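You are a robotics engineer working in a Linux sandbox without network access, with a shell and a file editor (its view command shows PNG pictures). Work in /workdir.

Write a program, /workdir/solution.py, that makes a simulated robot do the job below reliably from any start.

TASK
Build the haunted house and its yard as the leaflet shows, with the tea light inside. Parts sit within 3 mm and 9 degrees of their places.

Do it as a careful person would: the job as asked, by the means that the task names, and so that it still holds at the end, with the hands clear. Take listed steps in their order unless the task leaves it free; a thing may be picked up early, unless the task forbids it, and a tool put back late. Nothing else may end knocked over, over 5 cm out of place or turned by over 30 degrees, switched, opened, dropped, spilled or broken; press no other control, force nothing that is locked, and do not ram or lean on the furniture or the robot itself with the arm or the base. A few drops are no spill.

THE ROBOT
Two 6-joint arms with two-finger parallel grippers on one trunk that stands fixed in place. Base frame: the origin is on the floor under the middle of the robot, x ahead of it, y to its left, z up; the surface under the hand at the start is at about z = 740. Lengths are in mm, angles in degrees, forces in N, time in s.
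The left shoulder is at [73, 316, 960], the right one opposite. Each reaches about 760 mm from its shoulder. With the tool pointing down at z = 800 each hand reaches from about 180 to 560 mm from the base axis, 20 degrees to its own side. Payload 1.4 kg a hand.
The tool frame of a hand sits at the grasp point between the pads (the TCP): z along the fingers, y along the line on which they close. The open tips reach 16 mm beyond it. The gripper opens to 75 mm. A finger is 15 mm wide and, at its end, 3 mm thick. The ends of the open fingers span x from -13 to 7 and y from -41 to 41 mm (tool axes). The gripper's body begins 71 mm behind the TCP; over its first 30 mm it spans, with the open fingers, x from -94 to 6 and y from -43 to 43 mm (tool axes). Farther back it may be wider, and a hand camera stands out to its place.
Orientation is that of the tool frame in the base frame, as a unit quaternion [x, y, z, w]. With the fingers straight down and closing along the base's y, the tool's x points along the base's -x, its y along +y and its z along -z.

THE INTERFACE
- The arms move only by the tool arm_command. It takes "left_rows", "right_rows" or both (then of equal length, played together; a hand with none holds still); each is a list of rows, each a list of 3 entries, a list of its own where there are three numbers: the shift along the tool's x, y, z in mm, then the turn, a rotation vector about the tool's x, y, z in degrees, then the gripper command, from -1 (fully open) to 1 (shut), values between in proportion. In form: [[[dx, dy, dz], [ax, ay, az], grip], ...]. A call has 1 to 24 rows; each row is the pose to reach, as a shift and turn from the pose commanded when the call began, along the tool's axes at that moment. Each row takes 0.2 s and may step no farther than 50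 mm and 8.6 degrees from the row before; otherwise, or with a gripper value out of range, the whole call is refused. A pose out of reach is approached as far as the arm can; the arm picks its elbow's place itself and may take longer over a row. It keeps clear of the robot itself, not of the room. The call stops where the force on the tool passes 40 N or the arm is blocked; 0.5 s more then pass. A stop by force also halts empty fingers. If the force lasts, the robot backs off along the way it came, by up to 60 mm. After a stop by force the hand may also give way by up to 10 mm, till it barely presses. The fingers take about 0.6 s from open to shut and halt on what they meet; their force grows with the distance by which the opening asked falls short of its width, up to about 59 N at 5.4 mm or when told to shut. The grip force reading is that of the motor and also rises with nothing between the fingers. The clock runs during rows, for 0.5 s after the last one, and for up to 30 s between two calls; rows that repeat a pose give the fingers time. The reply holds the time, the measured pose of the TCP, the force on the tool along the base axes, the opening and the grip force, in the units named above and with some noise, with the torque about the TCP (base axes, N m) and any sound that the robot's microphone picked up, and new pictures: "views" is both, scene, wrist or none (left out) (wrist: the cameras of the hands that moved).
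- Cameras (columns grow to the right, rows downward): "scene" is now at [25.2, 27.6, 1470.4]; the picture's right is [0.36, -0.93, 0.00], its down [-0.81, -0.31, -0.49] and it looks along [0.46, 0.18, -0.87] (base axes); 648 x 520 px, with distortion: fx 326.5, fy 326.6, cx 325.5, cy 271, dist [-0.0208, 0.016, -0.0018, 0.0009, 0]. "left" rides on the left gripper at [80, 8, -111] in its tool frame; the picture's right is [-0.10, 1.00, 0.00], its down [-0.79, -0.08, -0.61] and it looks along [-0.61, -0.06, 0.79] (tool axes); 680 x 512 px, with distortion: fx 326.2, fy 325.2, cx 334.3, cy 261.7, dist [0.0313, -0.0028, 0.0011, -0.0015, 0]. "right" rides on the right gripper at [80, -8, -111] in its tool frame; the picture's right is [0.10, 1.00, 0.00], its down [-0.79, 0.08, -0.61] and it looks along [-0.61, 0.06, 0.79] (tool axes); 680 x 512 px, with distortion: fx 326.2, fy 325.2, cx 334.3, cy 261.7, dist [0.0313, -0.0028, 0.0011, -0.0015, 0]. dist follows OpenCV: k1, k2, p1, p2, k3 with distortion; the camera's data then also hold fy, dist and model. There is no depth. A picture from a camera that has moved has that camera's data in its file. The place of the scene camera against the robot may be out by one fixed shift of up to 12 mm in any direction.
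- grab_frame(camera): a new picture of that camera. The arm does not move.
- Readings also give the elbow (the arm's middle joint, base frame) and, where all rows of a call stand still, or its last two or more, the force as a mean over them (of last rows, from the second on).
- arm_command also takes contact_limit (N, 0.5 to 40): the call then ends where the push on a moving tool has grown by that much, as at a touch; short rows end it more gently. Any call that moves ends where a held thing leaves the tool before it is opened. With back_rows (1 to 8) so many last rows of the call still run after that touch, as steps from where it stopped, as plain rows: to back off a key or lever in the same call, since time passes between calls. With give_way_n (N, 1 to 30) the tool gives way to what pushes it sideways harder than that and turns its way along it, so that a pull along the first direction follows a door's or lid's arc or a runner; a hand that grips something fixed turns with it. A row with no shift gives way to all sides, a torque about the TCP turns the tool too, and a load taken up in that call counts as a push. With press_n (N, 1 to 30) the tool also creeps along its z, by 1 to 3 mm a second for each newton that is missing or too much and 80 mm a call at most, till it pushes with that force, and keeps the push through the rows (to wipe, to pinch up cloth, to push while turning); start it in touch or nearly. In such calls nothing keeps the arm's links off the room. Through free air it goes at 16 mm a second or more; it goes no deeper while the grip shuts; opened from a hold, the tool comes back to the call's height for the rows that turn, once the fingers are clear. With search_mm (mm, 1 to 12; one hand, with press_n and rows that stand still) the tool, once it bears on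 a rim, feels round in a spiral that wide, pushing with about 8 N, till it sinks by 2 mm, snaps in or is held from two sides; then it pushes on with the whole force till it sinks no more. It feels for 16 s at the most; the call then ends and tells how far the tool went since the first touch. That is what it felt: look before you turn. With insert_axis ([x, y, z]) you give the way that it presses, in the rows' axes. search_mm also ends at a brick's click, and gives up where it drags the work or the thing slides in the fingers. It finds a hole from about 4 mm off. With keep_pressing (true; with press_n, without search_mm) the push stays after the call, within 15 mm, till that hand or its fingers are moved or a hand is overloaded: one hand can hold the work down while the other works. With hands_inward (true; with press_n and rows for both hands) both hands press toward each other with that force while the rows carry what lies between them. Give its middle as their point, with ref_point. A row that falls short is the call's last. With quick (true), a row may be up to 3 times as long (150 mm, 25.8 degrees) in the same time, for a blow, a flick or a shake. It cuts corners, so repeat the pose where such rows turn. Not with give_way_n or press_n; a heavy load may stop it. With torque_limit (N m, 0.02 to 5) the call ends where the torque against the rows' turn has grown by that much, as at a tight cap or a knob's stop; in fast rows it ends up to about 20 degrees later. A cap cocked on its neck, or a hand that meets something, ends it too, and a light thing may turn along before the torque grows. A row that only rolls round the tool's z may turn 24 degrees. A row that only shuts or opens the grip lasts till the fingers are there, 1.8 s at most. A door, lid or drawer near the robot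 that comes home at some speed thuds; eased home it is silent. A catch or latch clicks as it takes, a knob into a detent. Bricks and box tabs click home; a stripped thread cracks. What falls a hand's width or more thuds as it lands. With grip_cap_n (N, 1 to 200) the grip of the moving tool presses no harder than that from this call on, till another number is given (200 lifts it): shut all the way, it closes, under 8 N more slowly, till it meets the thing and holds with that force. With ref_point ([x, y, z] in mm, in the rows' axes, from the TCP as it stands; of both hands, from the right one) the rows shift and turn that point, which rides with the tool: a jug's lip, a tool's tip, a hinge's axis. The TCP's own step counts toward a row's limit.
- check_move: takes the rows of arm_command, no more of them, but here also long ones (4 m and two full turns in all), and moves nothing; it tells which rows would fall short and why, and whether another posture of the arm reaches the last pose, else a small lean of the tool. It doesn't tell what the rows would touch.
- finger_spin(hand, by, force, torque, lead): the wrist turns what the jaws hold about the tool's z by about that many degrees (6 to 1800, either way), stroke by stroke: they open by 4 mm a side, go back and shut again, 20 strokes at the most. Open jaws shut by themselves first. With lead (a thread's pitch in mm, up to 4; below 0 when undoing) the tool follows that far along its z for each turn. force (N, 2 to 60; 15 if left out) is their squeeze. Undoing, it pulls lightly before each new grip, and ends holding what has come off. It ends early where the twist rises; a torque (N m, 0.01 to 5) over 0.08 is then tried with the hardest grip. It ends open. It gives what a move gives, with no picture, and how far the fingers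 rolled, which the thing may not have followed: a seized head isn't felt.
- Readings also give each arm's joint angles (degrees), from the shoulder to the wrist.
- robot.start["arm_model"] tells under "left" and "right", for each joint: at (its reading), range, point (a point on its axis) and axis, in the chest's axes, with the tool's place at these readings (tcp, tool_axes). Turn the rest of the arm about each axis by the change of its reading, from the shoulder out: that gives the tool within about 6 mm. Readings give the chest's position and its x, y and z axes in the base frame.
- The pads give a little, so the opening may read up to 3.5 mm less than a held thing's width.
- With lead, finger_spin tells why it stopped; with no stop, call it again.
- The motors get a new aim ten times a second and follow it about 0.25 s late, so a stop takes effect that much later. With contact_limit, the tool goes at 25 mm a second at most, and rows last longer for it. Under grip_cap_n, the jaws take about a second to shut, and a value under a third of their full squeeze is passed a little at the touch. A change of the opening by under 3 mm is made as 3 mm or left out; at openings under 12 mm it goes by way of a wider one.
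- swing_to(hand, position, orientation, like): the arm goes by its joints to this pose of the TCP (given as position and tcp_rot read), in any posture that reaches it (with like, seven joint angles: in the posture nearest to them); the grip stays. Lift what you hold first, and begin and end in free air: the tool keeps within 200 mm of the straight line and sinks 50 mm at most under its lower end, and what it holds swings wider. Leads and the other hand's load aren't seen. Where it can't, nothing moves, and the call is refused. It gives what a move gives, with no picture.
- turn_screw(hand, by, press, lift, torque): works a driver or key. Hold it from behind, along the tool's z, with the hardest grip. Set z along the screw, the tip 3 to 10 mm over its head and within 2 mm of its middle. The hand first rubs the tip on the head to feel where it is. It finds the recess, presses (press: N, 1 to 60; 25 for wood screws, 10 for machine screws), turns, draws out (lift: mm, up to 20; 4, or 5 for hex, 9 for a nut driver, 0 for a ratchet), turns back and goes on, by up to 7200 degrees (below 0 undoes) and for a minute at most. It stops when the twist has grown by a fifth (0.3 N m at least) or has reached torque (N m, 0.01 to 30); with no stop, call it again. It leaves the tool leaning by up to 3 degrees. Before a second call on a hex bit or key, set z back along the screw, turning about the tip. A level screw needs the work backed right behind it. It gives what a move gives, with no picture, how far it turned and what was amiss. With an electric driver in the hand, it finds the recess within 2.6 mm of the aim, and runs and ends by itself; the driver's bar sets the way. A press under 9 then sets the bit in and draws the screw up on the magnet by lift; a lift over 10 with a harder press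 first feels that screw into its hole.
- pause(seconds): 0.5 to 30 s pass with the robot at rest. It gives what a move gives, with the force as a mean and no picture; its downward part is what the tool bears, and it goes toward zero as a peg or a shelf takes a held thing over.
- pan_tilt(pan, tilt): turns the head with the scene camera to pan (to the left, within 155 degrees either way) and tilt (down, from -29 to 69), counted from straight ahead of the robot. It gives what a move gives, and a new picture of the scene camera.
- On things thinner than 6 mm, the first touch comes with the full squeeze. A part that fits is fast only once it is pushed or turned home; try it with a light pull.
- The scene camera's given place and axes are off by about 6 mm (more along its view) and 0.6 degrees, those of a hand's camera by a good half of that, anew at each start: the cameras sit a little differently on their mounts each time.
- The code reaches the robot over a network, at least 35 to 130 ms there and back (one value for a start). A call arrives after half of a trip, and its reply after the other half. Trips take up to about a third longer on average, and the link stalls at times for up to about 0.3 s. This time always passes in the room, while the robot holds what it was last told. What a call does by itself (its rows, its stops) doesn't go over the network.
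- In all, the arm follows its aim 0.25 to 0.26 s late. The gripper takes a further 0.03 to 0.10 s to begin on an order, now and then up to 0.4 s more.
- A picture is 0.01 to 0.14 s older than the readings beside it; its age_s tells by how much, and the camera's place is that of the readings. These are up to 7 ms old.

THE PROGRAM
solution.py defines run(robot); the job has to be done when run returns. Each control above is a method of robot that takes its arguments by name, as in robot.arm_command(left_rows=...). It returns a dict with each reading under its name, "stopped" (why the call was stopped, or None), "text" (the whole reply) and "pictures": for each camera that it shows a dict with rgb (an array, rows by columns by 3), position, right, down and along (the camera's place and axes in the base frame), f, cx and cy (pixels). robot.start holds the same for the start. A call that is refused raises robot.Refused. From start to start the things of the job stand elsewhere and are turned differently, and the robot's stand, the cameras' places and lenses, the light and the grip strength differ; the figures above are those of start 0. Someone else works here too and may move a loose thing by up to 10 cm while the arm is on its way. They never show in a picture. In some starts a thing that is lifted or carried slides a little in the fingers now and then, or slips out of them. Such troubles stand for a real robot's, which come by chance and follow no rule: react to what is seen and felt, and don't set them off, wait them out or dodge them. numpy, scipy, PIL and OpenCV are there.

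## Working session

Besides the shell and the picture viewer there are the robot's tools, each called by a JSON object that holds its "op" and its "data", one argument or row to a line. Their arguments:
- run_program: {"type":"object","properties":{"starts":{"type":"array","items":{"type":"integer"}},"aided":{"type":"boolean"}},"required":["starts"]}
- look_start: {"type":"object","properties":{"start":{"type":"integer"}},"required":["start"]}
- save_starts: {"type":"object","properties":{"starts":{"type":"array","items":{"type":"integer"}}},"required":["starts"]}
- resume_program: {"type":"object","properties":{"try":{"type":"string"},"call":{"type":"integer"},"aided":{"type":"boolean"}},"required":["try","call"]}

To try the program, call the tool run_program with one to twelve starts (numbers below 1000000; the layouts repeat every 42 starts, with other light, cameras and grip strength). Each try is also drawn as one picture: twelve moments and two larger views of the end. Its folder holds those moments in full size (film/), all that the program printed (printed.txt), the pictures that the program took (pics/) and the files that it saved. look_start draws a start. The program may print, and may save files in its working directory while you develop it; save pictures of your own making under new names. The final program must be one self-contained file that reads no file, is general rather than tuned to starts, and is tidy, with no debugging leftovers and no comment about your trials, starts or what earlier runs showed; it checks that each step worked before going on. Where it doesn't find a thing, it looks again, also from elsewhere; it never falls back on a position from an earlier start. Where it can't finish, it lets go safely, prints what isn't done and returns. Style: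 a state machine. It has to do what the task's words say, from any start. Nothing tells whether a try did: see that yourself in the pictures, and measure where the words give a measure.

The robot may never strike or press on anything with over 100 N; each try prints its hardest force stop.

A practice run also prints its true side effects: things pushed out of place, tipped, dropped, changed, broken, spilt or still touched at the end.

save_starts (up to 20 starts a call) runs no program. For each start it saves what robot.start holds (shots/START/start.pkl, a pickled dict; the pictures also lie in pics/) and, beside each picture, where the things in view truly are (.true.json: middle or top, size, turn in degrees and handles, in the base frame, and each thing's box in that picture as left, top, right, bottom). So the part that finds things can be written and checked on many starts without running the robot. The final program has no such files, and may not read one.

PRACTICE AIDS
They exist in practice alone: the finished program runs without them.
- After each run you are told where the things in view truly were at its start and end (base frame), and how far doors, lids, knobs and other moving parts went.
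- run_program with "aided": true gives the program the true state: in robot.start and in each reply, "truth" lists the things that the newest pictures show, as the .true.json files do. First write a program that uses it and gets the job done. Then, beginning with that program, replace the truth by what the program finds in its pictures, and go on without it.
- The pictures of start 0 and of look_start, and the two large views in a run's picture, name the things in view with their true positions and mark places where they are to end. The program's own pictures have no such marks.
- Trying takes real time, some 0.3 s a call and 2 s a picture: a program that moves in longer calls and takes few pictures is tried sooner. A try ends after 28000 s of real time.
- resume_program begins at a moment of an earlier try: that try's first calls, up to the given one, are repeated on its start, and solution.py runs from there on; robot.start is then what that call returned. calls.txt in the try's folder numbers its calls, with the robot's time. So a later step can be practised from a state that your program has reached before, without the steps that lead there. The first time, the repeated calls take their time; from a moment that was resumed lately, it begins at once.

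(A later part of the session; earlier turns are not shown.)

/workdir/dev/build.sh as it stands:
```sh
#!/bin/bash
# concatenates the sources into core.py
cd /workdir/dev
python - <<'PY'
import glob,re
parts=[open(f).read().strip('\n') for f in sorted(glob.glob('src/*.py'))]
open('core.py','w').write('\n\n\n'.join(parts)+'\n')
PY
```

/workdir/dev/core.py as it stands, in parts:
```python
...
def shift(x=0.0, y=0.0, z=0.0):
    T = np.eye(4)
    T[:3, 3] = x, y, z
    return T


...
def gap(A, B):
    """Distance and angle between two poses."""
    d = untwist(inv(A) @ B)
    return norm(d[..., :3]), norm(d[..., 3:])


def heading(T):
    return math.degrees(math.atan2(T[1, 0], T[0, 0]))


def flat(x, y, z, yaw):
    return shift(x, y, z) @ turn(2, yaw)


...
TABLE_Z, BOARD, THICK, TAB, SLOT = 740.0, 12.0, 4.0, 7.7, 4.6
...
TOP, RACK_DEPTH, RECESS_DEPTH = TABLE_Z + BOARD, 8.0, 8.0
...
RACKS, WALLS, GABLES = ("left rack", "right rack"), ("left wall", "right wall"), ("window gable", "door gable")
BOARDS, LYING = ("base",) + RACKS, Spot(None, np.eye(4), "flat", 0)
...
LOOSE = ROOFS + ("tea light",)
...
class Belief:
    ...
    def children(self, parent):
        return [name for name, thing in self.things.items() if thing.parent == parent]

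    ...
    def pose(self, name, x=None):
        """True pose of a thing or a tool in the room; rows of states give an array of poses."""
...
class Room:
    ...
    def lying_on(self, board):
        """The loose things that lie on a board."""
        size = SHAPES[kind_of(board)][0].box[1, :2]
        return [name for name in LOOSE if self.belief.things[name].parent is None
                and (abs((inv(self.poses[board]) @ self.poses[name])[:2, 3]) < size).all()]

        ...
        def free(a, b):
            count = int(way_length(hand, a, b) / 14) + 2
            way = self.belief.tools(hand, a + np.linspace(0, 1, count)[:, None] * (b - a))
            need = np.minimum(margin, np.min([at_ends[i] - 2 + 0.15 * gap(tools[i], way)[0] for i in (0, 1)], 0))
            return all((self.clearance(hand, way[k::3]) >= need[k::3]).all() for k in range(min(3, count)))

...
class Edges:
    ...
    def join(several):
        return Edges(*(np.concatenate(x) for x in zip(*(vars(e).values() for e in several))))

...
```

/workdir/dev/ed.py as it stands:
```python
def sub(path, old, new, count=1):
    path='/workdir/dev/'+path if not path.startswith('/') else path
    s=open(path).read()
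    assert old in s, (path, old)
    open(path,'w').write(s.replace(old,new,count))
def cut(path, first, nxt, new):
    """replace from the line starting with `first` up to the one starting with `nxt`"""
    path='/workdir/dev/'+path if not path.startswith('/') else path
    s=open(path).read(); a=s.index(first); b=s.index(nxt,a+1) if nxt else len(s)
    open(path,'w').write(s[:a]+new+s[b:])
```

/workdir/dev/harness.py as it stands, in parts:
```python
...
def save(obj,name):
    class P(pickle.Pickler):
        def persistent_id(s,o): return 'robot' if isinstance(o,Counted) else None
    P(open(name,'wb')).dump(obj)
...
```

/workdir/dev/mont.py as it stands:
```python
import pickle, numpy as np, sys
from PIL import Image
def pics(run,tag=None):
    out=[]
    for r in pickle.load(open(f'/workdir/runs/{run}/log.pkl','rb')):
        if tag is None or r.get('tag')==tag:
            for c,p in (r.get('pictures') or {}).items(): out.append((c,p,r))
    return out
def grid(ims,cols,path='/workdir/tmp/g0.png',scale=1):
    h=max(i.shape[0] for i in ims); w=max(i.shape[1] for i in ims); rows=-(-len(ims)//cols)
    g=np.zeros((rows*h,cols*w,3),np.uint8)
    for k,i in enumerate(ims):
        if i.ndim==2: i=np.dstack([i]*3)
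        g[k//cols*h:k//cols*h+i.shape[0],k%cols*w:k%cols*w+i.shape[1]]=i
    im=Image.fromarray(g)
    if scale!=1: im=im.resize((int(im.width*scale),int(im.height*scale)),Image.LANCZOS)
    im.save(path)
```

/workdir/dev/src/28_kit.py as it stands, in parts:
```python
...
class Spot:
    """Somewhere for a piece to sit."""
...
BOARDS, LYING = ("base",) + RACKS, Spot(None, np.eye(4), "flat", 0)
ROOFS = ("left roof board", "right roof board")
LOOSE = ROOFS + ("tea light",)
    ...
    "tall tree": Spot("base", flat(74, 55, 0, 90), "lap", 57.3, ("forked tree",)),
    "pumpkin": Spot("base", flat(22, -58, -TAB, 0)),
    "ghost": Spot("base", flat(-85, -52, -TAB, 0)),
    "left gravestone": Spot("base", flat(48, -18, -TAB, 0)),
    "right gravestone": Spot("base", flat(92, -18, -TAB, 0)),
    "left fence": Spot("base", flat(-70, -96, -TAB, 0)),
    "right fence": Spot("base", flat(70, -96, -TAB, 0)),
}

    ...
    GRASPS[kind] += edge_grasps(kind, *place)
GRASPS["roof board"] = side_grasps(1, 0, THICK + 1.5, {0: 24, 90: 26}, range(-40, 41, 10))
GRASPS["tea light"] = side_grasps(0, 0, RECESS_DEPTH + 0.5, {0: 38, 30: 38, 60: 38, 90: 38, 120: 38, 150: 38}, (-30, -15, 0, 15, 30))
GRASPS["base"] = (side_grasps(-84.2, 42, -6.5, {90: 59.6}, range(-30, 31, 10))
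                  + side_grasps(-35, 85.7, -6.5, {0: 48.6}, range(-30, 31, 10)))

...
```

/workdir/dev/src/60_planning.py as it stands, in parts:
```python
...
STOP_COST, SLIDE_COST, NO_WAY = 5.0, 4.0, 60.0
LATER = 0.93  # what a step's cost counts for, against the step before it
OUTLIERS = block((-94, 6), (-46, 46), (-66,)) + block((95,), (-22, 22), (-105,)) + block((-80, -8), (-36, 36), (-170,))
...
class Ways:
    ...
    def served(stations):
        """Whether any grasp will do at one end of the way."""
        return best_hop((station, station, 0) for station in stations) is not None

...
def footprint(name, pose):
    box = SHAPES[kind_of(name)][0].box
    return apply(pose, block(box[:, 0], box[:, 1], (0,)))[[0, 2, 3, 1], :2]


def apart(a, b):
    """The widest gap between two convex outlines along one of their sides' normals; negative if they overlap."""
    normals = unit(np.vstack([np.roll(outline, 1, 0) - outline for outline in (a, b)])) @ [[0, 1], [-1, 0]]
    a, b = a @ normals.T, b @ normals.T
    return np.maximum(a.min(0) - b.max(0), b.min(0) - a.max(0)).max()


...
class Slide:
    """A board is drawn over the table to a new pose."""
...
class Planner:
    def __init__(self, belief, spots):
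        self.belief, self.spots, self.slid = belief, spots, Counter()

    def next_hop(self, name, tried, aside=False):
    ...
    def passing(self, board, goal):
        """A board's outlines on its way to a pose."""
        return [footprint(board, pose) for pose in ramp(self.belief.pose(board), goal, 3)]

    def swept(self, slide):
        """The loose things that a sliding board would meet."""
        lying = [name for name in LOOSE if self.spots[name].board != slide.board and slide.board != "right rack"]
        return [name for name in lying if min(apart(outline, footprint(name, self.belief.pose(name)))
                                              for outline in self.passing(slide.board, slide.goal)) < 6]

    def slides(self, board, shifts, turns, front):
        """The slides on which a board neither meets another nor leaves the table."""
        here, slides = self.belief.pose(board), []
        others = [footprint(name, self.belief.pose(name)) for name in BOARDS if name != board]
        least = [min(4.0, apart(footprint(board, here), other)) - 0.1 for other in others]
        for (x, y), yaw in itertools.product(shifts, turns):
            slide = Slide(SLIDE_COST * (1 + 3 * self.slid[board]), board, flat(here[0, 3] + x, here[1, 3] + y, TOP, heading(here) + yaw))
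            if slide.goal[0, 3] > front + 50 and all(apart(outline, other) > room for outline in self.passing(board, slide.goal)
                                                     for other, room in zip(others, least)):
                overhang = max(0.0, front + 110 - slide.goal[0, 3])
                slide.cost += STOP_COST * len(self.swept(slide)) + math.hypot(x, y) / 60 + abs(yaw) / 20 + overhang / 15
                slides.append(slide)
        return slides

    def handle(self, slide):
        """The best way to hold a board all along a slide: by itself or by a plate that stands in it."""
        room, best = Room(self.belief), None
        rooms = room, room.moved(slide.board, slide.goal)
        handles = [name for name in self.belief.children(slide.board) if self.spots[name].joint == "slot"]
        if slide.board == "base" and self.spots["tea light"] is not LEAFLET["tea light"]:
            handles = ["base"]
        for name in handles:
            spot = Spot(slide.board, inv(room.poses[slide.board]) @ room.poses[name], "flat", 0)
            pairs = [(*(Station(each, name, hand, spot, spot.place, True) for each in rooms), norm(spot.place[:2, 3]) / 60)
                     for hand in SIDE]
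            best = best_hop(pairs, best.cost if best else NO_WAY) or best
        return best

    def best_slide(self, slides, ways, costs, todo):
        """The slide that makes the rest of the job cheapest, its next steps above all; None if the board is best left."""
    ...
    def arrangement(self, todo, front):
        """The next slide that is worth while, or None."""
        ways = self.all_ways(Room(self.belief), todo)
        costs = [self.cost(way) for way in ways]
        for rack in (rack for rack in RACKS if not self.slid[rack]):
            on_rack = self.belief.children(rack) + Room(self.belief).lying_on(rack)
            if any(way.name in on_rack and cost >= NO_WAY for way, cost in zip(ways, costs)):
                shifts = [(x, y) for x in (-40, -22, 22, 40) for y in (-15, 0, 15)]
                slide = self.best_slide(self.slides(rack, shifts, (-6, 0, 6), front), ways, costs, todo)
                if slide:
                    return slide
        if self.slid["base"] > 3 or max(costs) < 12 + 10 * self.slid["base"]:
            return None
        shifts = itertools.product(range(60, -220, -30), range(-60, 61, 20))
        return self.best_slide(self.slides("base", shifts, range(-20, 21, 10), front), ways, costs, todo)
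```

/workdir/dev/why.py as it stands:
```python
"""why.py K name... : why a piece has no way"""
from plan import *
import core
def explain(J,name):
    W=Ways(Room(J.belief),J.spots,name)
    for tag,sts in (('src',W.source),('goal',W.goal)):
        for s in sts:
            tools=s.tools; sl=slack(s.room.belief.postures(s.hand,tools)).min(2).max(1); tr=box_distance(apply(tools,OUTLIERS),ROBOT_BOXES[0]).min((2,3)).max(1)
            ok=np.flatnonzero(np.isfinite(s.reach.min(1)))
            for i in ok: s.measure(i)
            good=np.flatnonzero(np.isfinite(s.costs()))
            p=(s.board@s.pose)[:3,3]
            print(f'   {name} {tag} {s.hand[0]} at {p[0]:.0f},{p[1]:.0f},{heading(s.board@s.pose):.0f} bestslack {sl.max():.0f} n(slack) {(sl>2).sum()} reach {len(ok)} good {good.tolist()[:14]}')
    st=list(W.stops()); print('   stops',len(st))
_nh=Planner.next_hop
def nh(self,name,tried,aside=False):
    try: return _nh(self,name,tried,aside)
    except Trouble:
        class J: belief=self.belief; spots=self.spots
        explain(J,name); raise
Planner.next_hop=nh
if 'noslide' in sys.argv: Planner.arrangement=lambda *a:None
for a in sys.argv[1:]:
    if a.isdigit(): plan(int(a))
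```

```bash
cd /workdir/dev; (time python3 why.py 11 18 14) 2>&1 | cut -c1-260
```

```text
   left gravestone src l at 500,-127,-90 bestslack 31 n(slack) 10 reach 10 good [4, 6, 34, 36, 62]
   left gravestone src r at 500,-127,-90 bestslack 69 n(slack) 41 reach 41 good [12, 13, 14, 15, 16, 17, 18, 19, 20, 21, 23, 42, 43, 44]
   left gravestone goal l at 431,45,20 bestslack 55 n(slack) 33 reach 33 good []
   left gravestone goal r at 431,45,20 bestslack 67 n(slack) 23 reach 23 good []
   left gravestone goal l at 431,45,-160 bestslack 55 n(slack) 33 reach 33 good []
   left gravestone goal r at 431,45,-160 bestslack 67 n(slack) 23 reach 23 good []
   stops 28
   left gravestone src l at 500,-127,-90 bestslack 31 n(slack) 10 reach 10 good [4, 6, 34, 36, 62]
   left gravestone src r at 500,-127,-90 bestslack 69 n(slack) 41 reach 41 good [12, 13, 14, 15, 16, 17, 18, 19, 20, 21, 23, 42, 43, 44]
   left gravestone goal l at 431,45,20 bestslack 55 n(slack) 33 reach 33 good []
   left gravestone goal r at 431,45,20 bestslack 67 n(slack) 23 reach 23 good []
   left gravestone goal l at 431,45,-160 bestslack 55 n(slack) 33 reach 33 good []
   left gravestone goal r at 431,45,-160 bestslack 67 n(slack) 23 reach 23 good []
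   stops 28
11 base 500,45,10 front 323 cpu 83+36 aside:rrboard base(-120,0,10;base2) stop:rrboard9 stop:ghost5 | FAIL:lgrave E:rgrave rgrave=8
   left gravestone src l at 510,-165,-95 bestslack 19 n(slack) 5 reach 6 good [62]
   left gravestone src r at 510,-165,-95 bestslack 71 n(slack) 45 reach 45 good [10, 11, 12, 13, 14, 15, 16, 17, 18, 19, 20, 21, 23, 40]
   left gravestone goal l at 455,6,10 bestslack 54 n(slack) 18 reach 18 good []
   left gravestone goal r at 455,6,10 bestslack 64 n(slack) 25 reach 25 good []
   left gravestone goal l at 455,6,-170 bestslack 54 n(slack) 18 reach 18 good []
   left gravestone goal r at 455,6,-170 bestslack 64 n(slack) 25 reach 25 good []
   stops 28
   left gravestone src l at 510,-165,-95 bestslack 19 n(slack) 5 reach 6 good [62]
   left gravestone src r at 510,-165,-95 bestslack 71 n(slack) 45 reach 45 good [10, 11, 12, 13, 14, 15, 16, 17, 18, 19, 20, 21, 23, 40]
   left gravestone goal l at 455,6,10 bestslack 54 n(slack) 18 reach 18 good []
   left gravestone goal r at 455,6,10 bestslack 64 n(slack) 25 reach 25 good []
   left gravestone goal l at 455,6,-170 bestslack 54 n(slack) 18 reach 18 good []
   left gravestone goal r at 455,6,-170 bestslack 64 n(slack) 25 reach 25 good []
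   stops 28
18 base 465,15,10 front 340 cpu 101+15 lrack(-40,0,0;ttree1) base(-60,0,0;base2) rrack(-22,0,-6;rgrave1) stop:ghost5 | FAIL:lgrave E:rgrave rgrave=7
   tea light src l at 335,-406,-6 bestslack -90 n(slack) 0 reach 0 good []
   tea light src r at 335,-406,-6 bestslack 48 n(slack) 40 reach 40 good [2, 4, 6, 8, 10, 11, 12, 14, 16, 18, 20, 21, 22, 23]
   tea light goal l at 627,-4,-89 bestslack -28 n(slack) 0 reach 0 good []
   tea light goal r at 627,-4,-89 bestslack -26 n(slack) 0 reach 0 good []
   tea light goal l at 627,-4,-44 bestslack -12 n(slack) 0 reach 0 good []
   tea light goal r at 627,-4,-44 bestslack -14 n(slack) 0 reach 0 good []
   tea light goal l at 627,-4,1 bestslack -28 n(slack) 0 reach 0 good []
   tea light goal r at 627,-4,1 bestslack -26 n(slack) 0 reach 0 good []
   tea light goal l at 627,-4,46 bestslack -10 n(slack) 0 reach 0 good []
   tea light goal r at 627,-4,46 bestslack -14 n(slack) 0 reach 0 good []
   tea light goal l at 627,-4,91 bestslack -28 n(slack) 0 reach 0 good []
   tea light goal r at 627,-4,91 bestslack -26 n(slack) 0 reach 0 good []
   tea light goal l at 627,-4,136 bestslack -12 n(slack) 0 reach 0 good []
   tea light goal r at 627,-4,136 bestslack -14 n(slack) 0 reach 0 good []
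   tea light goal l at 627,-4,-179 bestslack -28 n(slack) 0 reach 0 good []
   tea light goal r at 627,-4,-179 bestslack -26 n(slack) 0 reach 0 good []
   tea light goal l at 627,-4,-134 bestslack -10 n(slack) 0 reach 0 good []
   tea light goal r at 627,-4,-134 bestslack -14 n(slack) 0 reach 0 good []
   stops 48
   tea light src l at 335,-406,-6 bestslack -90 n(slack) 0 reach 0 good []
   tea light src r at 335,-406,-6 bestslack 48 n(slack) 40 reach 40 good [2, 4, 6, 8, 10, 11, 12, 14, 16, 18, 20, 21, 22, 23]
   tea light goal l at 627,-4,-89 bestslack -28 n(slack) 0 reach 0 good []
   tea light goal r at 627,-4,-89 bestslack -26 n(slack) 0 reach 0 good []
   tea light goal l at 627,-4,-44 bestslack -12 n(slack) 0 reach 0 good []
   tea light goal r at 627,-4,-44 bestslack -14 n(slack) 0 reach 0 good []
   tea light goal l at 627,-4,1 bestslack -28 n(slack) 0 reach 0 good []
   tea light goal r at 627,-4,1 bestslack -26 n(slack) 0 reach 0 good []
   tea light goal l at 627,-4,46 bestslack -10 n(slack) 0 reach 0 good []
   tea light goal r at 627,-4,46 bestslack -14 n(slack) 0 reach 0 good []
   tea light goal l at 627,-4,91 bestslack -28 n(slack) 0 reach 0 good []
   tea light goal r at 627,-4,91 bestslack -26 n(slack) 0 reach 0 good []
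   tea light goal l at 627,-4,136 bestslack -12 n(slack) 0 reach 0 good []
   tea light goal r at 627,-4,136 bestslack -14 n(slack) 0 reach 0 good []
   tea light goal l at 627,-4,-179 bestslack -28 n(slack) 0 reach 0 good []
   tea light goal r at 627,-4,-179 bestslack -26 n(slack) 0 reach 0 good []
   tea light goal l at 627,-4,-134 bestslack -10 n(slack) 0 reach 0 good []
   tea light goal r at 627,-4,-134 bestslack -14 n(slack) 0 reach 0 good []
   stops 48
   window gable src l at 615,165,-82 bestslack 12 n(slack) 17 reach 18 good [9, 41]
   window gable src r at 615,165,-82 bestslack -90 n(slack) 0 reach 0 good []
   window gable goal l at 669,-4,-89 bestslack -90 n(slack) 0 reach 0 good []
   window gable goal r at 669,-4,-89 bestslack -90 n(slack) 0 reach 0 good []
   window gable goal l at 669,-4,91 bestslack -90 n(slack) 0 reach 0 good []
   window gable goal r at 669,-4,91 bestslack -90 n(slack) 0 reach 0 good []
   stops 12
   window gable src l at 615,165,-82 bestslack 12 n(slack) 17 reach 18 good [9, 41]
   window gable src r at 615,165,-82 bestslack -90 n(slack) 0 reach 0 good []
   window gable goal l at 669,-4,-89 bestslack -90 n(slack) 0 reach 0 good []
   window gable goal r at 669,-4,-89 bestslack -90 n(slack) 0 reach 0 good []
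   window gable goal l at 669,-4,91 bestslack -90 n(slack) 0 reach 0 good []
   window gable goal r at 669,-4,91 bestslack -90 n(slack) 0 reach 0 good []
   stops 12
   left roof board src l at 382,-171,149 bestslack 42 n(slack) 7 reach 7 good [13, 15, 17, 18, 19, 21, 23]
   left roof board src r at 382,-171,149 bestslack 55 n(slack) 19 reach 19 good [3, 5, 7, 9, 10, 11, 12, 13, 14, 15, 16, 17, 23, 25]
   left roof board goal l at 627,26,91 bestslack 42 n(slack) 4 reach 4 good [31, 33, 35]
   left roof board goal r at 627,26,91 bestslack -90 n(slack) 0 reach 0 good []
   stops 12
   left roof board src l at 382,-171,149 bestslack 42 n(slack) 7 reach 7 good [13, 15, 17, 18, 19, 21, 23]
   left roof board src r at 382,-171,149 bestslack 55 n(slack) 19 reach 19 good [3, 5, 7, 9, 10, 11, 12, 13, 14, 15, 16, 17, 23, 25]
   left roof board goal l at 627,26,91 bestslack 42 n(slack) 4 reach 4 good [31, 33, 35]
   left roof board goal r at 627,26,91 bestslack -90 n(slack) 0 reach 0 good []
   stops 12
   bat src l at 394,123,-82 bestslack 59 n(slack) 33 reach 34 good [4, 6, 7, 8, 9, 10, 11, 12, 13, 14, 16, 18, 20, 34]
   bat src r at 394,123,-82 bestslack 49 n(slack) 13 reach 13 good [19, 21, 23, 25, 47, 49, 51, 53, 55]
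   bat goal l at 565,-5,-89 bestslack 19 n(slack) 6 reach 6 good [0]
   bat goal r at 565,-5,-89 bestslack 15 n(slack) 7 reach 7 good [56, 59]
   bat goal l at 565,-5,91 bestslack 19 n(slack) 6 reach 6 good [59]
   bat goal r at 565,-5,91 bestslack 15 n(slack) 7 reach 7 good [0, 3]
   stops 20
   bat src l at 394,123,-82 bestslack 59 n(slack) 33 reach 34 good [4, 6, 7, 8, 9, 10, 11, 12, 13, 14, 16, 18, 20, 34]
   bat src r at 394,123,-82 bestslack 49 n(slack) 13 reach 13 good [19, 21, 23, 25, 47, 49, 51, 53, 55]
   bat goal l at 565,-5,-89 bestslack 19 n(slack) 6 reach 6 good [0]
   bat goal r at 565,-5,-89 bestslack 15 n(slack) 7 reach 7 good [56, 59]
   bat goal l at 565,-5,91 bestslack 19 n(slack) 6 reach 6 good [59]
   bat goal r at 565,-5,91 bestslack 15 n(slack) 7 reach 7 good [0, 3]
   stops 20
   forked tree src l at 514,280,-82 bestslack 37 n(slack) 63 reach 63 good [2, 4, 6, 7, 8, 9, 10, 11, 12, 13, 14, 15, 16, 17]
   forked tree src r at 514,280,-82 bestslack -90 n(slack) 0 reach 0 good []
   forked tree goal l at 642,-113,-89 bestslack -45 n(slack) 0 reach 0 good []
   forked tree goal r at 642,-113,-89 bestslack -42 n(slack) 0 reach 0 good []
   forked tree goal l at 642,-113,91 bestslack -45 n(slack) 0 reach 0 good []
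   forked tree goal r at 642,-113,91 bestslack -42 n(slack) 0 reach 0 good []
   stops 18
   forked tree src l at 514,280,-82 bestslack 37 n(slack) 63 reach 63 good [2, 4, 6, 7, 8, 9, 10, 11, 12, 13, 14, 15, 16, 17]
   forked tree src r at 514,280,-82 bestslack -90 n(slack) 0 reach 0 good []
   forked tree goal l at 642,-113,-89 bestslack -45 n(slack) 0 reach 0 good []
   forked tree goal r at 642,-113,-89 bestslack -42 n(slack) 0 reach 0 good []
   forked tree goal l at 642,-113,91 bestslack -45 n(slack) 0 reach 0 good []
   forked tree goal r at 642,-113,91 bestslack -42 n(slack) 0 reach 0 good []
   stops 18
14 base 586,-40,-89 front 369 cpu 21+22 lrack(-40,-15,6;ftree1) rrack(-40,15,-6;rgrave1) | FAIL:tlight | FAIL:wgable stop:dgable15 | FAIL:lrboard stop:rrboard10 | FAIL:bat | FAIL:ftree stop:ttree7 stop:ghost6

real	4m39.420s
user	4m39.191s
sys	0m0.108s
```

```bash
cd /workdir/dev; ls ../shots/2 ../shots/2/pics; python3 - <<'E'
from load import *
import pickle
for k in range(42):
    F,rel=pickle.load(open(f'lay/{k}.pkl','rb'))
    s=f'{k:2d} '+' '.join(f'{n[:6]} {F[n][0,3]:.0f},{F[n][1,3]:.0f},{heading(F[n]):.0f}' for n in BOARDS)
    for n in LOOSE:
        if n in rel:
            T=F['right rack']@rel[n]; s+=f' | {T[0,3]:.0f},{T[1,3]:.0f},{heading(T):.0f} ({rel[n][0,3]:.0f},{rel[n][1,3]:.0f})'
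    print(s)
E
python3 -c "
from PIL import Image
ims=[Image.open(f'/workdir/shots/{k}/pics/000_scene.png') for k in (2,14)]
W=Image.new('RGB',(1296,520)); [W.paste(im,(648*i,0)) for i,im in enumerate(ims)]; W.save('/workdir/tmp/g0.png')"
```

```text
../shots/2:
pics
start.pkl

../shots/2/pics:
000_left.json
000_left.png
000_left.true.json
000_right.json
000_right.png
000_right.true.json
000_scene.json
000_scene.png
000_scene.true.json
 0 base 504,149,-89 left r 441,444,-90 right  435,-115,-90 | 315,-10,175 (-105,-120) | 365,-126,-90 (11,-70) | 276,-208,0 (93,-159)
 1 base 390,17,-93 left r 309,294,-91 right  318,-264,-85 | 249,-281,-85 (11,-71) | 266,-165,-162 (-103,-44) | 258,-372,0 (102,-69)
 2 base 486,149,-90 left r 429,430,-91 right  415,-125,-87 | 346,-140,-87 (11,-70) | 700,-52,-99 (-57,289) | 382,-231,-0 (104,-38)
 3 base 503,67,-86 left r 492,347,-88 right  491,-211,-86 | 422,-227,-86 (11,-70) | 416,-135,-86 (-81,-70) | 340,-328,0 (107,-159)
 4 base 425,60,-90 left r 375,333,-88 right  371,-208,-87 | 301,-222,-87 (10,-70) | 239,-107,-57 (-108,-126) | 285,-328,-0 (115,-92)
 5 base 450,129,-177 left r 496,398,-88 right  480,-161,-99 | 423,-71,-99 (-80,-70) | 408,-161,-99 (12,-71) | 399,-251,0 (102,-66)
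 6 base 425,60,-90 left r 379,340,-86 right  385,-215,-90 | 276,-220,-84 (5,-109) | 358,-84,-169 (-131,-27) | 332,-333,1 (118,-53)
 7 base 406,-34,-88 left r 389,245,-89 right  378,-310,-88 | 308,-325,-87 (12,-70) | 299,-202,-161 (-111,-74) | 258,-414,-0 (98,-124)
 8 base 475,10,-90 left r 448,281,-90 right  435,-265,-90 | 311,-302,-70 (37,-124) | 385,-132,-83 (-133,-50) | 425,-381,-0 (116,-10)
 9 base 478,8,-89 left r 431,289,-90 right  428,-264,-93 | 354,-286,89 (26,-73) | 320,-156,163 (-102,-114) | 355,-362,0 (102,-67)
10 base 525,110,-90 left r 478,392,-88 right  491,-175,-90 | 421,-188,-90 (13,-70) | 441,-63,-105 (-112,-50) | 424,-277,0 (102,-67)
11 base 500,45,10 left r 485,335,-90 right  469,-232,-90 | 399,-243,-90 (12,-70) | 393,-125,61 (-106,-76) | 401,-333,-0 (101,-67)
12 base 392,64,-95 left r 435,335,-90 right  435,-215,-90 | 365,-226,-90 (11,-70) | 307,-85,-41 (-130,-128) | 381,-336,-1 (121,-54)
13 base 383,63,-87 left r 366,343,-93 right  375,-213,-91 | 305,-223,-91 (12,-70) | 308,-132,-91 (-80,-70) | 306,-314,1 (103,-67)
14 base 586,-40,-89 left r 542,233,-88 right  515,-316,-91 | 409,-196,155 (-118,-108) | 393,-344,81 (30,-122) | 387,-436,-0 (122,-127)
15 base 389,52,-88 left r 433,347,-93 right  433,-220,-90 | 363,-232,-90 (12,-70) | 382,-87,-165 (-133,-51) | 292,-324,0 (104,-141)
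16 base 496,60,-85 left r 441,346,-92 right  437,-218,-90 | 344,-303,-12 (84,-94) | 336,-88,-114 (-131,-100) | 505,-229,0 (11,68)
17 base 447,68,-87 left r 367,344,-91 right  370,-211,-89 | 298,-130,-89 (-82,-70) | 299,-222,-89 (11,-70) | 356,-327,-0 (116,-16)
18 base 465,15,10 left r 485,285,-90 right  493,-266,-89 | 423,-279,-89 (11,-70) | 422,-186,-90 (-81,-70) | 334,-379,1 (111,-161)
19 base 457,163,-94 left r 435,437,-88 right  437,-115,-89 | 289,-28,-1 (-89,-146) | 367,-128,-89 (12,-71) | 338,-226,-1 (110,-101)
20 base 498,3,-88 left r 419,273,-89 right  431,-264,-90 | 295,-141,-13 (-122,-137) | 361,-274,-90 (11,-70) | 403,-380,-1 (117,-28)
21 base 455,167,-89 left r 391,448,-92 right  385,-115,-90 | 314,-24,170 (-91,-71) | 316,-126,-90 (11,-69) | 291,-235,-1 (120,-94)
22 base 535,162,-92 left r 496,430,-91 right  486,-112,-88 | 416,-126,-88 (12,-70) | 342,-11,177 (-106,-141) | 422,-216,0 (102,-68)
23 base 303,15,94 left r 335,285,-90 right  345,-261,-90 | 275,-272,-90 (11,-70) | 269,-137,141 (-125,-76) | 12,6,-1 (-268,-333)
24 base 443,115,178 left r 438,387,-88 right  445,-173,-88 | 364,-62,-110 (-115,-76) | 377,-197,93 (21,-69) | 358,-275,0 (98,-91)
25 base 383,-49,-5 left r 387,229,-89 right  384,-319,-92 | 313,-327,-92 (11,-70) | 263,-204,-57 (-110,-125) | 298,-418,0 (103,-82)
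26 base 425,-40,-90 left r 386,241,-94 right  385,-315,-90 | 265,-388,-87 (73,-120) | 321,-201,91 (-114,-64) | 364,-435,-1 (120,-21)
27 base 394,65,-90 left r 335,335,-90 right  335,-211,-85 | 243,-93,-33 (-125,-83) | 211,-323,178 (102,-133) | 330,-316,-0 (104,-14)
28 base 551,16,-96 left r 487,299,-91 right  484,-269,-90 | 414,-281,-90 (11,-70) | 355,-166,-80 (-104,-129) | 468,-383,-0 (114,-16)
29 base 491,109,-95 left r 429,390,-91 right  425,-179,-91 | 355,-190,-90 (12,-70) | 711,-27,-97 (-154,284) | 373,-286,1 (108,-51)
30 base 470,119,-89 left r 419,388,-87 right  433,-156,-90 | 363,-168,-89 (11,-70) | 383,-48,-139 (-109,-49) | 407,-262,0 (105,-27)
31 base 539,-42,4 left r 462,244,-88 right  485,-315,-90 | 415,-327,-90 (12,-70) | 417,-195,-50 (-120,-68) | 441,-438,1 (123,-44)
32 base 454,108,-91 left r 437,394,-91 right  410,-167,-91 | 332,-52,5 (-113,-80) | 339,-176,-91 (11,-70) | 404,-278,0 (111,-4)
33 base 488,5,-91 left r 486,286,-88 right  493,-273,-90 | 449,-327,-104 (55,-44) | 397,-180,87 (-92,-97) | 353,-362,-0 (90,-140)
34 base 471,51,-92 left r 442,336,-86 right  412,-213,-90 | 342,-225,-90 (12,-70) | 342,-132,-90 (-81,-70) | 345,-315,-0 (102,-67)
35 base 410,11,-81 left r 369,297,-90 right  395,-279,-91 | 326,-289,-91 (12,-70) | 278,-283,1 (6,-117) | 387,-371,-0 (93,-8)
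36 base 500,109,-89 left r 437,384,-93 right  438,-159,-92 | 358,-208,125 (53,-78) | 322,-36,157 (-118,-121) | 416,-87,0 (-71,-24)
37 base 491,167,-87 left r 444,435,-89 right  427,-121,-93 | 356,-128,-93 (11,-70) | 329,-24,79 (-91,-102) | 354,-218,0 (101,-67)
38 base 508,-2,-89 left r 427,301,-89 right  435,-265,-90 | 365,-277,-90 (12,-70) | 365,-184,-90 (-81,-70) | 367,-367,0 (102,-68)
39 base 458,12,-89 left r 418,276,-90 right  430,-261,-96 | 359,-267,-95 (12,-70) | 317,-148,-137 (-101,-124) | 300,-354,-1 (106,-120)
40 base 443,22,-91 left r 433,289,-89 right  436,-275,-90 | 342,-171,-56 (-104,-93) | 365,-286,-89 (11,-71) | 356,-370,-0 (94,-80)
41 base 525,110,-90 left r 476,382,-91 right  467,-173,-92 | 407,-72,11 (-99,-63) | 396,-182,-92 (11,-70) | 369,-284,0 (114,-95)
```

View /workdir/tmp/g0.png

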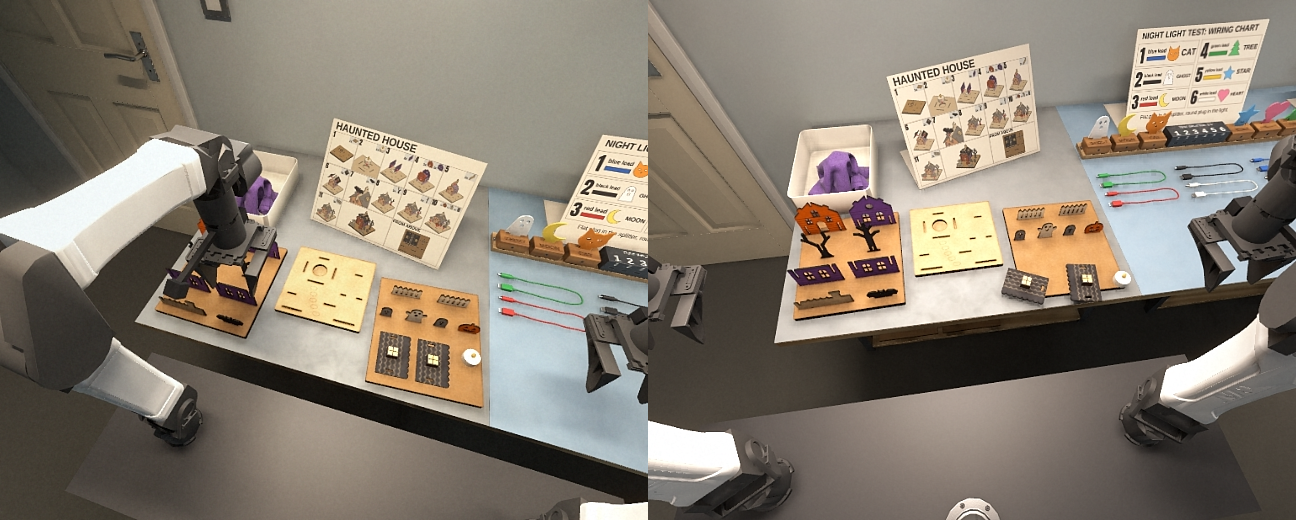

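```bash
cd /workdir/dev; python3 - <<'E'
from load import *
import pickle
for k in (2,29):
    F,rel=pickle.load(open(f'lay/{k}.pkl','rb')); rel['right roof board']=flat(-81,-70,0,0); pickle.dump((F,rel),open(f'lay/{k}.pkl','wb'))
from ed import *
sub('src/28_kit.py','{0: 24, 90: 26}, range(-40, 41, 10))','{0: 24, 90: 26}, range(-50, 51, 10))')
sub('src/28_kit.py','{90: 59.6}, range(-30, 31, 10))','{90: 59.6}, range(-50, 51, 10))')
sub('src/28_kit.py','{0: 48.6}, range(-30, 31, 10))','{0: 48.6}, range(-50, 51, 10))')
sub('src/28_kit.py','''    "pumpkin": Spot("base", flat(22, -58, -TAB, 0)),
    "ghost": Spot("base", flat(-85, -52, -TAB, 0)),
    "left gravestone": Spot("base", flat(48, -18, -TAB, 0)),
    "right gravestone": Spot("base", flat(92, -18, -TAB, 0)),
''','''    "left gravestone": Spot("base", flat(48, -18, -TAB, 0)),
    "right gravestone": Spot("base", flat(92, -18, -TAB, 0)),
    "pumpkin": Spot("base", flat(22, -58, -TAB, 0)),
    "ghost": Spot("base", flat(-85, -52, -TAB, 0)),
''')
E
./build.sh; (python3 plan.py 14 11 2 > /tmp/p1.txt &) ; python3 plan.py 5 18 29; sleep 20; cat /tmp/p1.txt; ls /workdir/tmp /workdir/pics | head -40
```

```text
 5 base 450,129,-177 front 316 cpu 37+7 lrack(-40,0,-6;ttree1) base(-60,-20,0;base2) stop:lrboard11 stop:lgrave11 stop:pumpk14 E:pumpk pumpk=8 stop:ghost6 stop:lfence6
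18 base 465,15,10 front 340 cpu 64+7 lrack(-40,0,0;ttree1) base(-60,0,0;base2) stop:rrboard10 stop:lgrave11 E:lgrave lgrave=6 E:rgrave rgrave=7 stop:ghost5
29 base 491,109,-95 front 279 cpu 5+6 stop:tlight8 stop:wgable11 wgable=6 stop:ridge9 stop:ftree6 stop:pumpk5
14 base 586,-40,-89 front 369 cpu 33+15 lrack(-40,-15,6;ftree1) rrack(-40,15,-6;rgrave1) base(-30,0,-0;base3) tlight=8 | base(30,-20,-10;rwall1) FAIL:wgable stop:dgable12 stop:lrboard10 bat=6 stop:ftree10 stop:pumpk7 stop:ghost10
11 base 500,45,10 front 323 cpu 50+7 aside:rrboard base(-120,0,10;base2) stop:rrboard9 stop:lgrave11 E:lgrave lgrave=6 E:rgrave rgrave=8 stop:ghost5
/workdir/pics:

/workdir/tmp:
c0.png
cam.py
g0.png
g1.png
ls.py
plan.txt
scene.txt
w1.txt
w2.txt
```

```bash
cd /workdir/dev; python3 - <<'E'
from ed import *
sub('src/60_planning.py','''        """The slides on which a board neither meets another nor leaves the table."""''','''        """The slides on which a board neither meets another nor leaves the table; a rack keeps the base's way free."""''')
sub('src/60_planning.py','''        least = [min(4.0, apart''','''        if board in RACKS:
            others += [footprint("base", shift(x) @ self.belief.pose("base")) for x in (-90, -180)]
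        least = [min(6.0, apart''')
E
./build.sh; python3 plan.py 14 &  python3 plan.py 31; wait; cat /workdir/tmp/plan.txt | cut -c1-200
```

```text
14 base 586,-40,-89 front 369 cpu 41+5 lrack(-40,0,6;ftree1) rrack(-40,15,-0;rgrave1) aside:lrboard base(-150,0,-0;base5) stop:wgable11 | FAIL:dgable stop:ftree5
31 base 539,-42,4 front 311 cpu 63+10 aside:rrboard base(-120,-20,-0;base2) stop:ftree15 E:ftree ftree=9 stop:lgrave11 E:lgrave lgrave=6 E:rgrave rgrave=7 stop:ghost7
 5 base 450,129,-177 front 316 cpu 81+29 lrack(-40,0,-6;ttree1) base(-30,-20,0;base2) | FAIL:lrboard stop:pumpk15 E:pumpk pumpk=7 stop:ghost8 stop:rgrave9 stop:lfence8
11 base 500,45,10 front 323 cpu 100+35 aside:rrboard base(-120,0,10;base2) stop:rrboard9 stop:ghost5 | FAIL:lgrave stop:rgrave12 E:rgrave rgrave=7
18 base 465,15,10 front 340 cpu 85+29 lrack(-40,0,0;ttree1) base(-60,0,0;base2) stop:rrboard10 stop:ghost5 | rrack(-22,0,0;rgrave1) FAIL:lgrave E:rgrave rgrave=8
23 base 303,15,94 front 190 cpu 3+3 ridge=6 bat=8
24 base 443,115,178 front 289 cpu 55+7 base(-90,0,-0;base2) stop:lrboard10 stop:ghost6 E:rgrave rgrave=12 | base(60,-20,-0;ghost2)
25 base 383,-49,-5 front 233 cpu 47+27 stop:rrboard9 stop:ftree13 E:ftree ftree=8 | base(-30,20,10;pumpk1) stop:ghost8 E:rgrave rgrave=7
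27 base 394,65,-90 front 180 cpu 11+3 lrack(40,-15,0;ftree1) stop:ftree5 stop:pumpk5
31 base 539,-42,4 front 311 cpu 65+11 aside:rrboard base(-150,-20,-0;base2) stop:ftree16 E:ftree ftree=10 stop:ghost8 E:rgrave rgrave=7
 0 base 504,149,-89 front 290 cpu 27+2 base(-90,20,-10;base2) E:ridge ridge=7 stop:pumpk5 stop:ghost5
 3 base 503,67,-86 front 338 cpu 23+7 lrack(-40,-15,6;ftree1) stop:tlight8 stop:wgable7 lrboard=7 stop:ftree9 stop:pumpk5
 4 base 425,60,-90 front 219 cpu 2+3 stop:ftree5 stop:pumpk5
 6 base 425,60,-90 front 225 cpu 2+2 stop:ftree5 stop:pumpk5
 7 base 406,-34,-88 front 227 cpu 3+3 stop:lrboard9 stop:ftree5 stop:pumpk5
 8 base 475,10,-90 front 290 cpu 3+3 stop:wgable7 stop:lrboard9 stop:ftree5 stop:pumpk6
 9 base 478,8,-89 front 276 cpu 2+3 stop:wgable7 stop:lrboard8 stop:ftree5 stop:pumpk6
10 base 525,110,-90 front 328 cpu 25+3 lrack(-40,-15,6;ttree1) base(-90,0,0;base2) stop:ftree5 stop:pumpk5
12 base 392,64,-95 front 290 cpu 3+3 stop:ftree5 stop:pumpk5
13 base 383,63,-87 front 215 cpu 3+4 stop:pumpk5 stop:ghost6
15 base 389,52,-88 front 282 cpu 3+3 stop:ftree6 stop:pumpk5 ghost=7
16 base 496,60,-85 front 291 cpu 4+4 stop:tlight8 wgable=8 stop:lrboard8 stop:ftree7 pumpk=7
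19 base 457,163,-94 front 286 cpu 4+3 E:ridge ridge=9 stop:pumpk5 stop:ghost5
20 base 498,3,-88 front 271 cpu 2+2 stop:wgable9 stop:ftree6
26 base 425,-40,-90 front 232 cpu 3+4 stop:lrboard8 stop:ftree5 stop:pumpk5
28 base 551,16,-96 front 339 cpu 32+3 lrack(-40,-15,6;ftree1) base(-90,0,10;base3) stop:lrboard8 stop:ftree5 stop:ghost6
30 base 470,119,-89 front 267 cpu 5+7 stop:tlight8 stop:ftree6 stop:pumpk5
32 base 454,108,-91 front 263 cpu 5+6 stop:tlight9 E:ridge ridge=7 stop:ftree5 stop:pumpk5
33 base 488,5,-91 front 336 cpu 3+3 stop:wgable11 dgable=6 stop:lrboard8 stop:ftree5 stop:pumpk6 stop:ghost6
34 base 471,51,-92 front 267 cpu 2+2 stop:ftree5 stop:pumpk5
35 base 410,11,-81 front 224 cpu 3+3 stop:lrboard10 stop:ftree5
36 base 500,109,-89 front 286 cpu 30+3 aside:rrboard base(-90,0,-10;base4) stop:lrboard8 stop:pumpk5 stop:ghost6
37 base 491,167,-87 front 275 cpu 4+5 E:ridge ridge=9 stop:rrboard9 stop:ftree8 stop:pumpk5
38 base 508,-2,-89 front 278 cpu 3+4 stop:wgable11 ridge=9 stop:lrboard8 stop:ftree6 stop:pumpk7
39 base 458,12,-89 front 271 cpu 3+3 stop:lrboard8 stop:ftree5 stop:pumpk5 stop:ghost6
40 base 443,22,-91 front 286 cpu 3+4 stop:lrboard8 stop:ftree5 stop:pumpk5 stop:ghost6
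41 base 525,110,-90 front 318 cpu 29+2 base(-120,0,0;base3) stop:pumpk5
```

```bash
cd /workdir/dev; python3 why.py 14 2>&1 | cut -c1-200
```

```text
   door gable src l at 597,314,-82 bestslack 0 n(slack) 0 reach 0 good []
   door gable src r at 597,314,-82 bestslack -90 n(slack) 0 reach 0 good []
   door gable goal l at 435,-5,-89 bestslack 46 n(slack) 13 reach 13 good [0, 2, 4, 6, 8, 10, 30, 32, 34, 36, 38, 40, 42]
   door gable goal r at 435,-5,-89 bestslack 43 n(slack) 14 reach 14 good [17, 19, 21, 23, 25, 27, 29, 47, 49, 51, 53, 55, 57, 59]
   door gable goal l at 435,-5,91 bestslack 46 n(slack) 13 reach 13 good [19, 21, 23, 25, 27, 29, 47, 49, 51, 53, 55, 57, 59]
   door gable goal r at 435,-5,91 bestslack 43 n(slack) 14 reach 14 good [0, 2, 4, 6, 8, 10, 12, 30, 32, 34, 36, 38, 40, 42]
   stops 4
   door gable src l at 597,314,-82 bestslack 0 n(slack) 0 reach 0 good []
   door gable src r at 597,314,-82 bestslack -90 n(slack) 0 reach 0 good []
   door gable goal l at 435,-5,-89 bestslack 46 n(slack) 13 reach 13 good [0, 2, 4, 6, 8, 10, 30, 32, 34, 36, 38, 40, 42]
   door gable goal r at 435,-5,-89 bestslack 43 n(slack) 14 reach 14 good [17, 19, 21, 23, 25, 27, 29, 47, 49, 51, 53, 55, 57, 59]
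   door gable goal l at 435,-5,91 bestslack 46 n(slack) 13 reach 13 good [19, 21, 23, 25, 27, 29, 47, 49, 51, 53, 55, 57, 59]
   door gable goal r at 435,-5,91 bestslack 43 n(slack) 14 reach 14 good [0, 2, 4, 6, 8, 10, 12, 30, 32, 34, 36, 38, 40, 42]
   stops 4
14 base 586,-40,-89 front 369 cpu 38+5 lrack(-40,0,6;ftree1) rrack(-40,15,-0;rgrave1) aside:lrboard base(-150,0,-0;base5) stop:wgable11 | FAIL:dgable stop:ftree5
```

```bash
cd /workdir/dev; for d in ../runs/021_*; do if grep -q 'drag' $d/log.txt; then echo == $d; grep -E 'drag|  at (base|left rack|right rack)' $d/log.txt | awk '/drag/{print; next} {k=$4 $5; v=$0; sub(/^.*at /,"",v); if(last[k]!=v) print; last[k]=v}' | cut -c1-120 | head -24; fi; done; ls ../runs/021_start10 | grep -v -E 'fit_|ck_'
```

```text
calls.pkl
calls.txt
film
film.png
log.txt
pics
printed.txt
solution.py
```

```bash
cd /workdir/dev; grep -l 'drag' ../runs/*/log.txt; grep -c . ../runs/021_start10/log.txt; grep -E 'ARRANGE|PRINT' ../runs/021_start10/log.txt | head; cat lg | head -30
```

```text
../runs/015_start13/log.txt
../runs/015_start4/log.txt
../runs/015_start46/log.txt
../runs/015_start55/log.txt
../runs/015_start6/log.txt
../runs/015_start88/log.txt
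../runs/015_start97/log.txt
../runs/016_start0/log.txt
../runs/018_start0/log.txt
734
  57.0 #26 ARRANGE tea light cpu 22
 116.2 #61 PRINT fit: the left arm fell short: row 1 (row 1: the arm would meet the other arm; short by 6.0 mm and 0.0 degrees)
 225.2 #161 PRINT fit: the tea light does not go in
 343.3 #271 PRINT fit: the tea light does not go in
 358.2 #276 PRINT Not done: tea light, left wall, right wall
#!/usr/bin/env python3
"""lg RUN [a b] [-f fits] [-m moves] [-t truth] [-c cands] [-g regex]"""
import sys,re,glob
A=sys.argv[1:]; g=None
if '-g' in A: i=A.index('-g'); g=A[i+1]; del A[i:i+2]
fl=''.join(a[1:] for a in A if a[0]=='-'); A=[a for a in A if a[0]!='-']
run=sorted(glob.glob(f'/workdir/runs/{A[0]}'))[-1]; a,b=(int(A[1]),int(A[2])) if len(A)>2 else (0,99999)
for l in open(run+'/log.txt'):
    m=re.match(r' *([\d.]+) #(\d+)( +)(.*)',l)
    if not m: print(l.rstrip()); continue
    t,n,ind,s=m.groups(); n=int(n)
    if not a<=n<=b: continue
    if g: 
        if not re.search(g,s): continue
    elif s.startswith('('):
        if 'c' not in fl: continue
    elif s.startswith('TRUTH'):
        if 't' not in fl: continue
    elif re.match(r'. .*: (ok|NO) ',s):
        if 'f' not in fl and ': NO' not in s or 'fingers: ok' in s: continue
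    elif re.match(r'[lr] \S+<',s):
        if 'm' not in fl: continue
        s=re.sub(r' rows (\d+)',r'x\1',s)
        if 'F' not in fl: s=re.sub(r' F \[.*?\]','',s)
        if 'l' not in fl: s=re.sub(r' lag \[.*?\]','',s)
    elif s.startswith('at '):
        if 'a' not in fl: continue
    print(f'{float(t):.0f}#{n}',s.strip()[:170])
```

```bash
cd /workdir/dev; python3 - <<'E'
from ed import *
sub('src/60_planning.py','''        self.belief, self.spots, self.slid = belief, spots, Counter()
''','''        self.belief, self.spots, self.slid, self.homes = belief, spots, Counter(), {}
''')
cut('src/60_planning.py','    def slides(self, board','    def handle(self','''    def slides(self, board, origin, shifts, turns, front):
        """The slides on which a board neither meets another nor leaves the table; a rack keeps the base's way free."""
        here, slides = self.belief.pose(board), []
        others = [footprint(name, self.belief.pose(name)) for name in BOARDS if name != board]
        if board in RACKS and not self.slid["base"]:
            others += [footprint("base", shift(x) @ self.belief.pose("base")) for x in (-90, -180)]
        least = [min(6.0, apart(footprint(board, here), other)) - 0.1 for other in others]
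        for (x, y), yaw in itertools.product(shifts, turns):
            slide = Slide(SLIDE_COST * (1 + 3 * self.slid[board]), board, flat(origin[0, 3] + x, origin[1, 3] + y, TOP, heading(origin) + yaw))
            if slide.goal[0, 3] > front + 50 and all(apart(outline, other) > room for outline in self.passing(board, slide.goal)
                                                     for other, room in zip(others, least)):
                overhang, (distance, angle) = max(0.0, front + 110 - slide.goal[0, 3]), gap(here, slide.goal)
                slide.cost += STOP_COST * len(self.swept(slide)) + distance / 60 + angle / 20 + overhang / 15
                slides.append(slide)
        return slides

''')
cut('src/60_planning.py','        for rack in (rack for rack in RACKS if not self.slid[rack]):',None,'''        for rack in (rack for rack in RACKS if self.slid[rack] < 3):
            on_rack = self.belief.children(rack) + Room(self.belief).lying_on(rack)
            if any(way.name in on_rack and cost >= NO_WAY and not way.served(way.source) for way, cost in zip(ways, costs)):
                home = self.homes.setdefault(rack, self.belief.pose(rack))
                slide = self.best_slide(self.slides(rack, home, RACK_SHIFTS, range(-14, 15, 7), front), ways, costs, todo)
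                if slide:
                    return slide
        if self.slid["base"] > 3 or max(costs) < 12 + 10 * self.slid["base"]:
            return None
        shifts = itertools.product(range(60, -220, -30), range(-60, 61, 20))
        return self.best_slide(self.slides("base", self.belief.pose("base"), shifts, range(-20, 21, 10), front), ways, costs, todo)
''')
sub('src/60_planning.py','''LATER = 0.93''','''RACK_SHIFTS = [(x, y) for x in (-39, -22, 22, 39) for y in (-15, 0, 15)] + [(-32, 28), (-32, -28)]  # it stays near its place
LATER = 0.93''')
E
./build.sh; python3 plan.py 14 5 &  python3 plan.py 28 18 3; wait
```

```text
14 base 586,-40,-89 front 369 cpu 44+2 lrack(-39,15,14;ftree1) rrack(-39,0,-0;rgrave1) aside:lrboard base(-120,0,10;base3) stop:ftree5
28 base 551,16,-96 front 339 cpu 44+3 lrack(-39,15,14;ftree1) base(-90,20,10;base3) stop:lrboard8 stop:ftree5 stop:ghost6
 5 base 450,129,-177 front 316 cpu 43+8 lrack(-39,0,-7;ttree1) base(-60,-20,0;base2) stop:lrboard11 stop:lgrave11 stop:pumpk14 E:pumpk pumpk=8 stop:ghost6 stop:lfence6
18 base 465,15,10 front 340 cpu 74+7 lrack(-32,28,-7;ttree1) base(-60,0,0;base2) stop:rrboard10 stop:lgrave11 E:lgrave lgrave=6 E:rgrave rgrave=7 stop:ghost5
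 3 base 503,67,-86 front 338 cpu 24+6 lrack(-39,-15,0;ftree1) stop:tlight8 stop:wgable7 lrboard=7 stop:ftree8 stop:pumpk5
```

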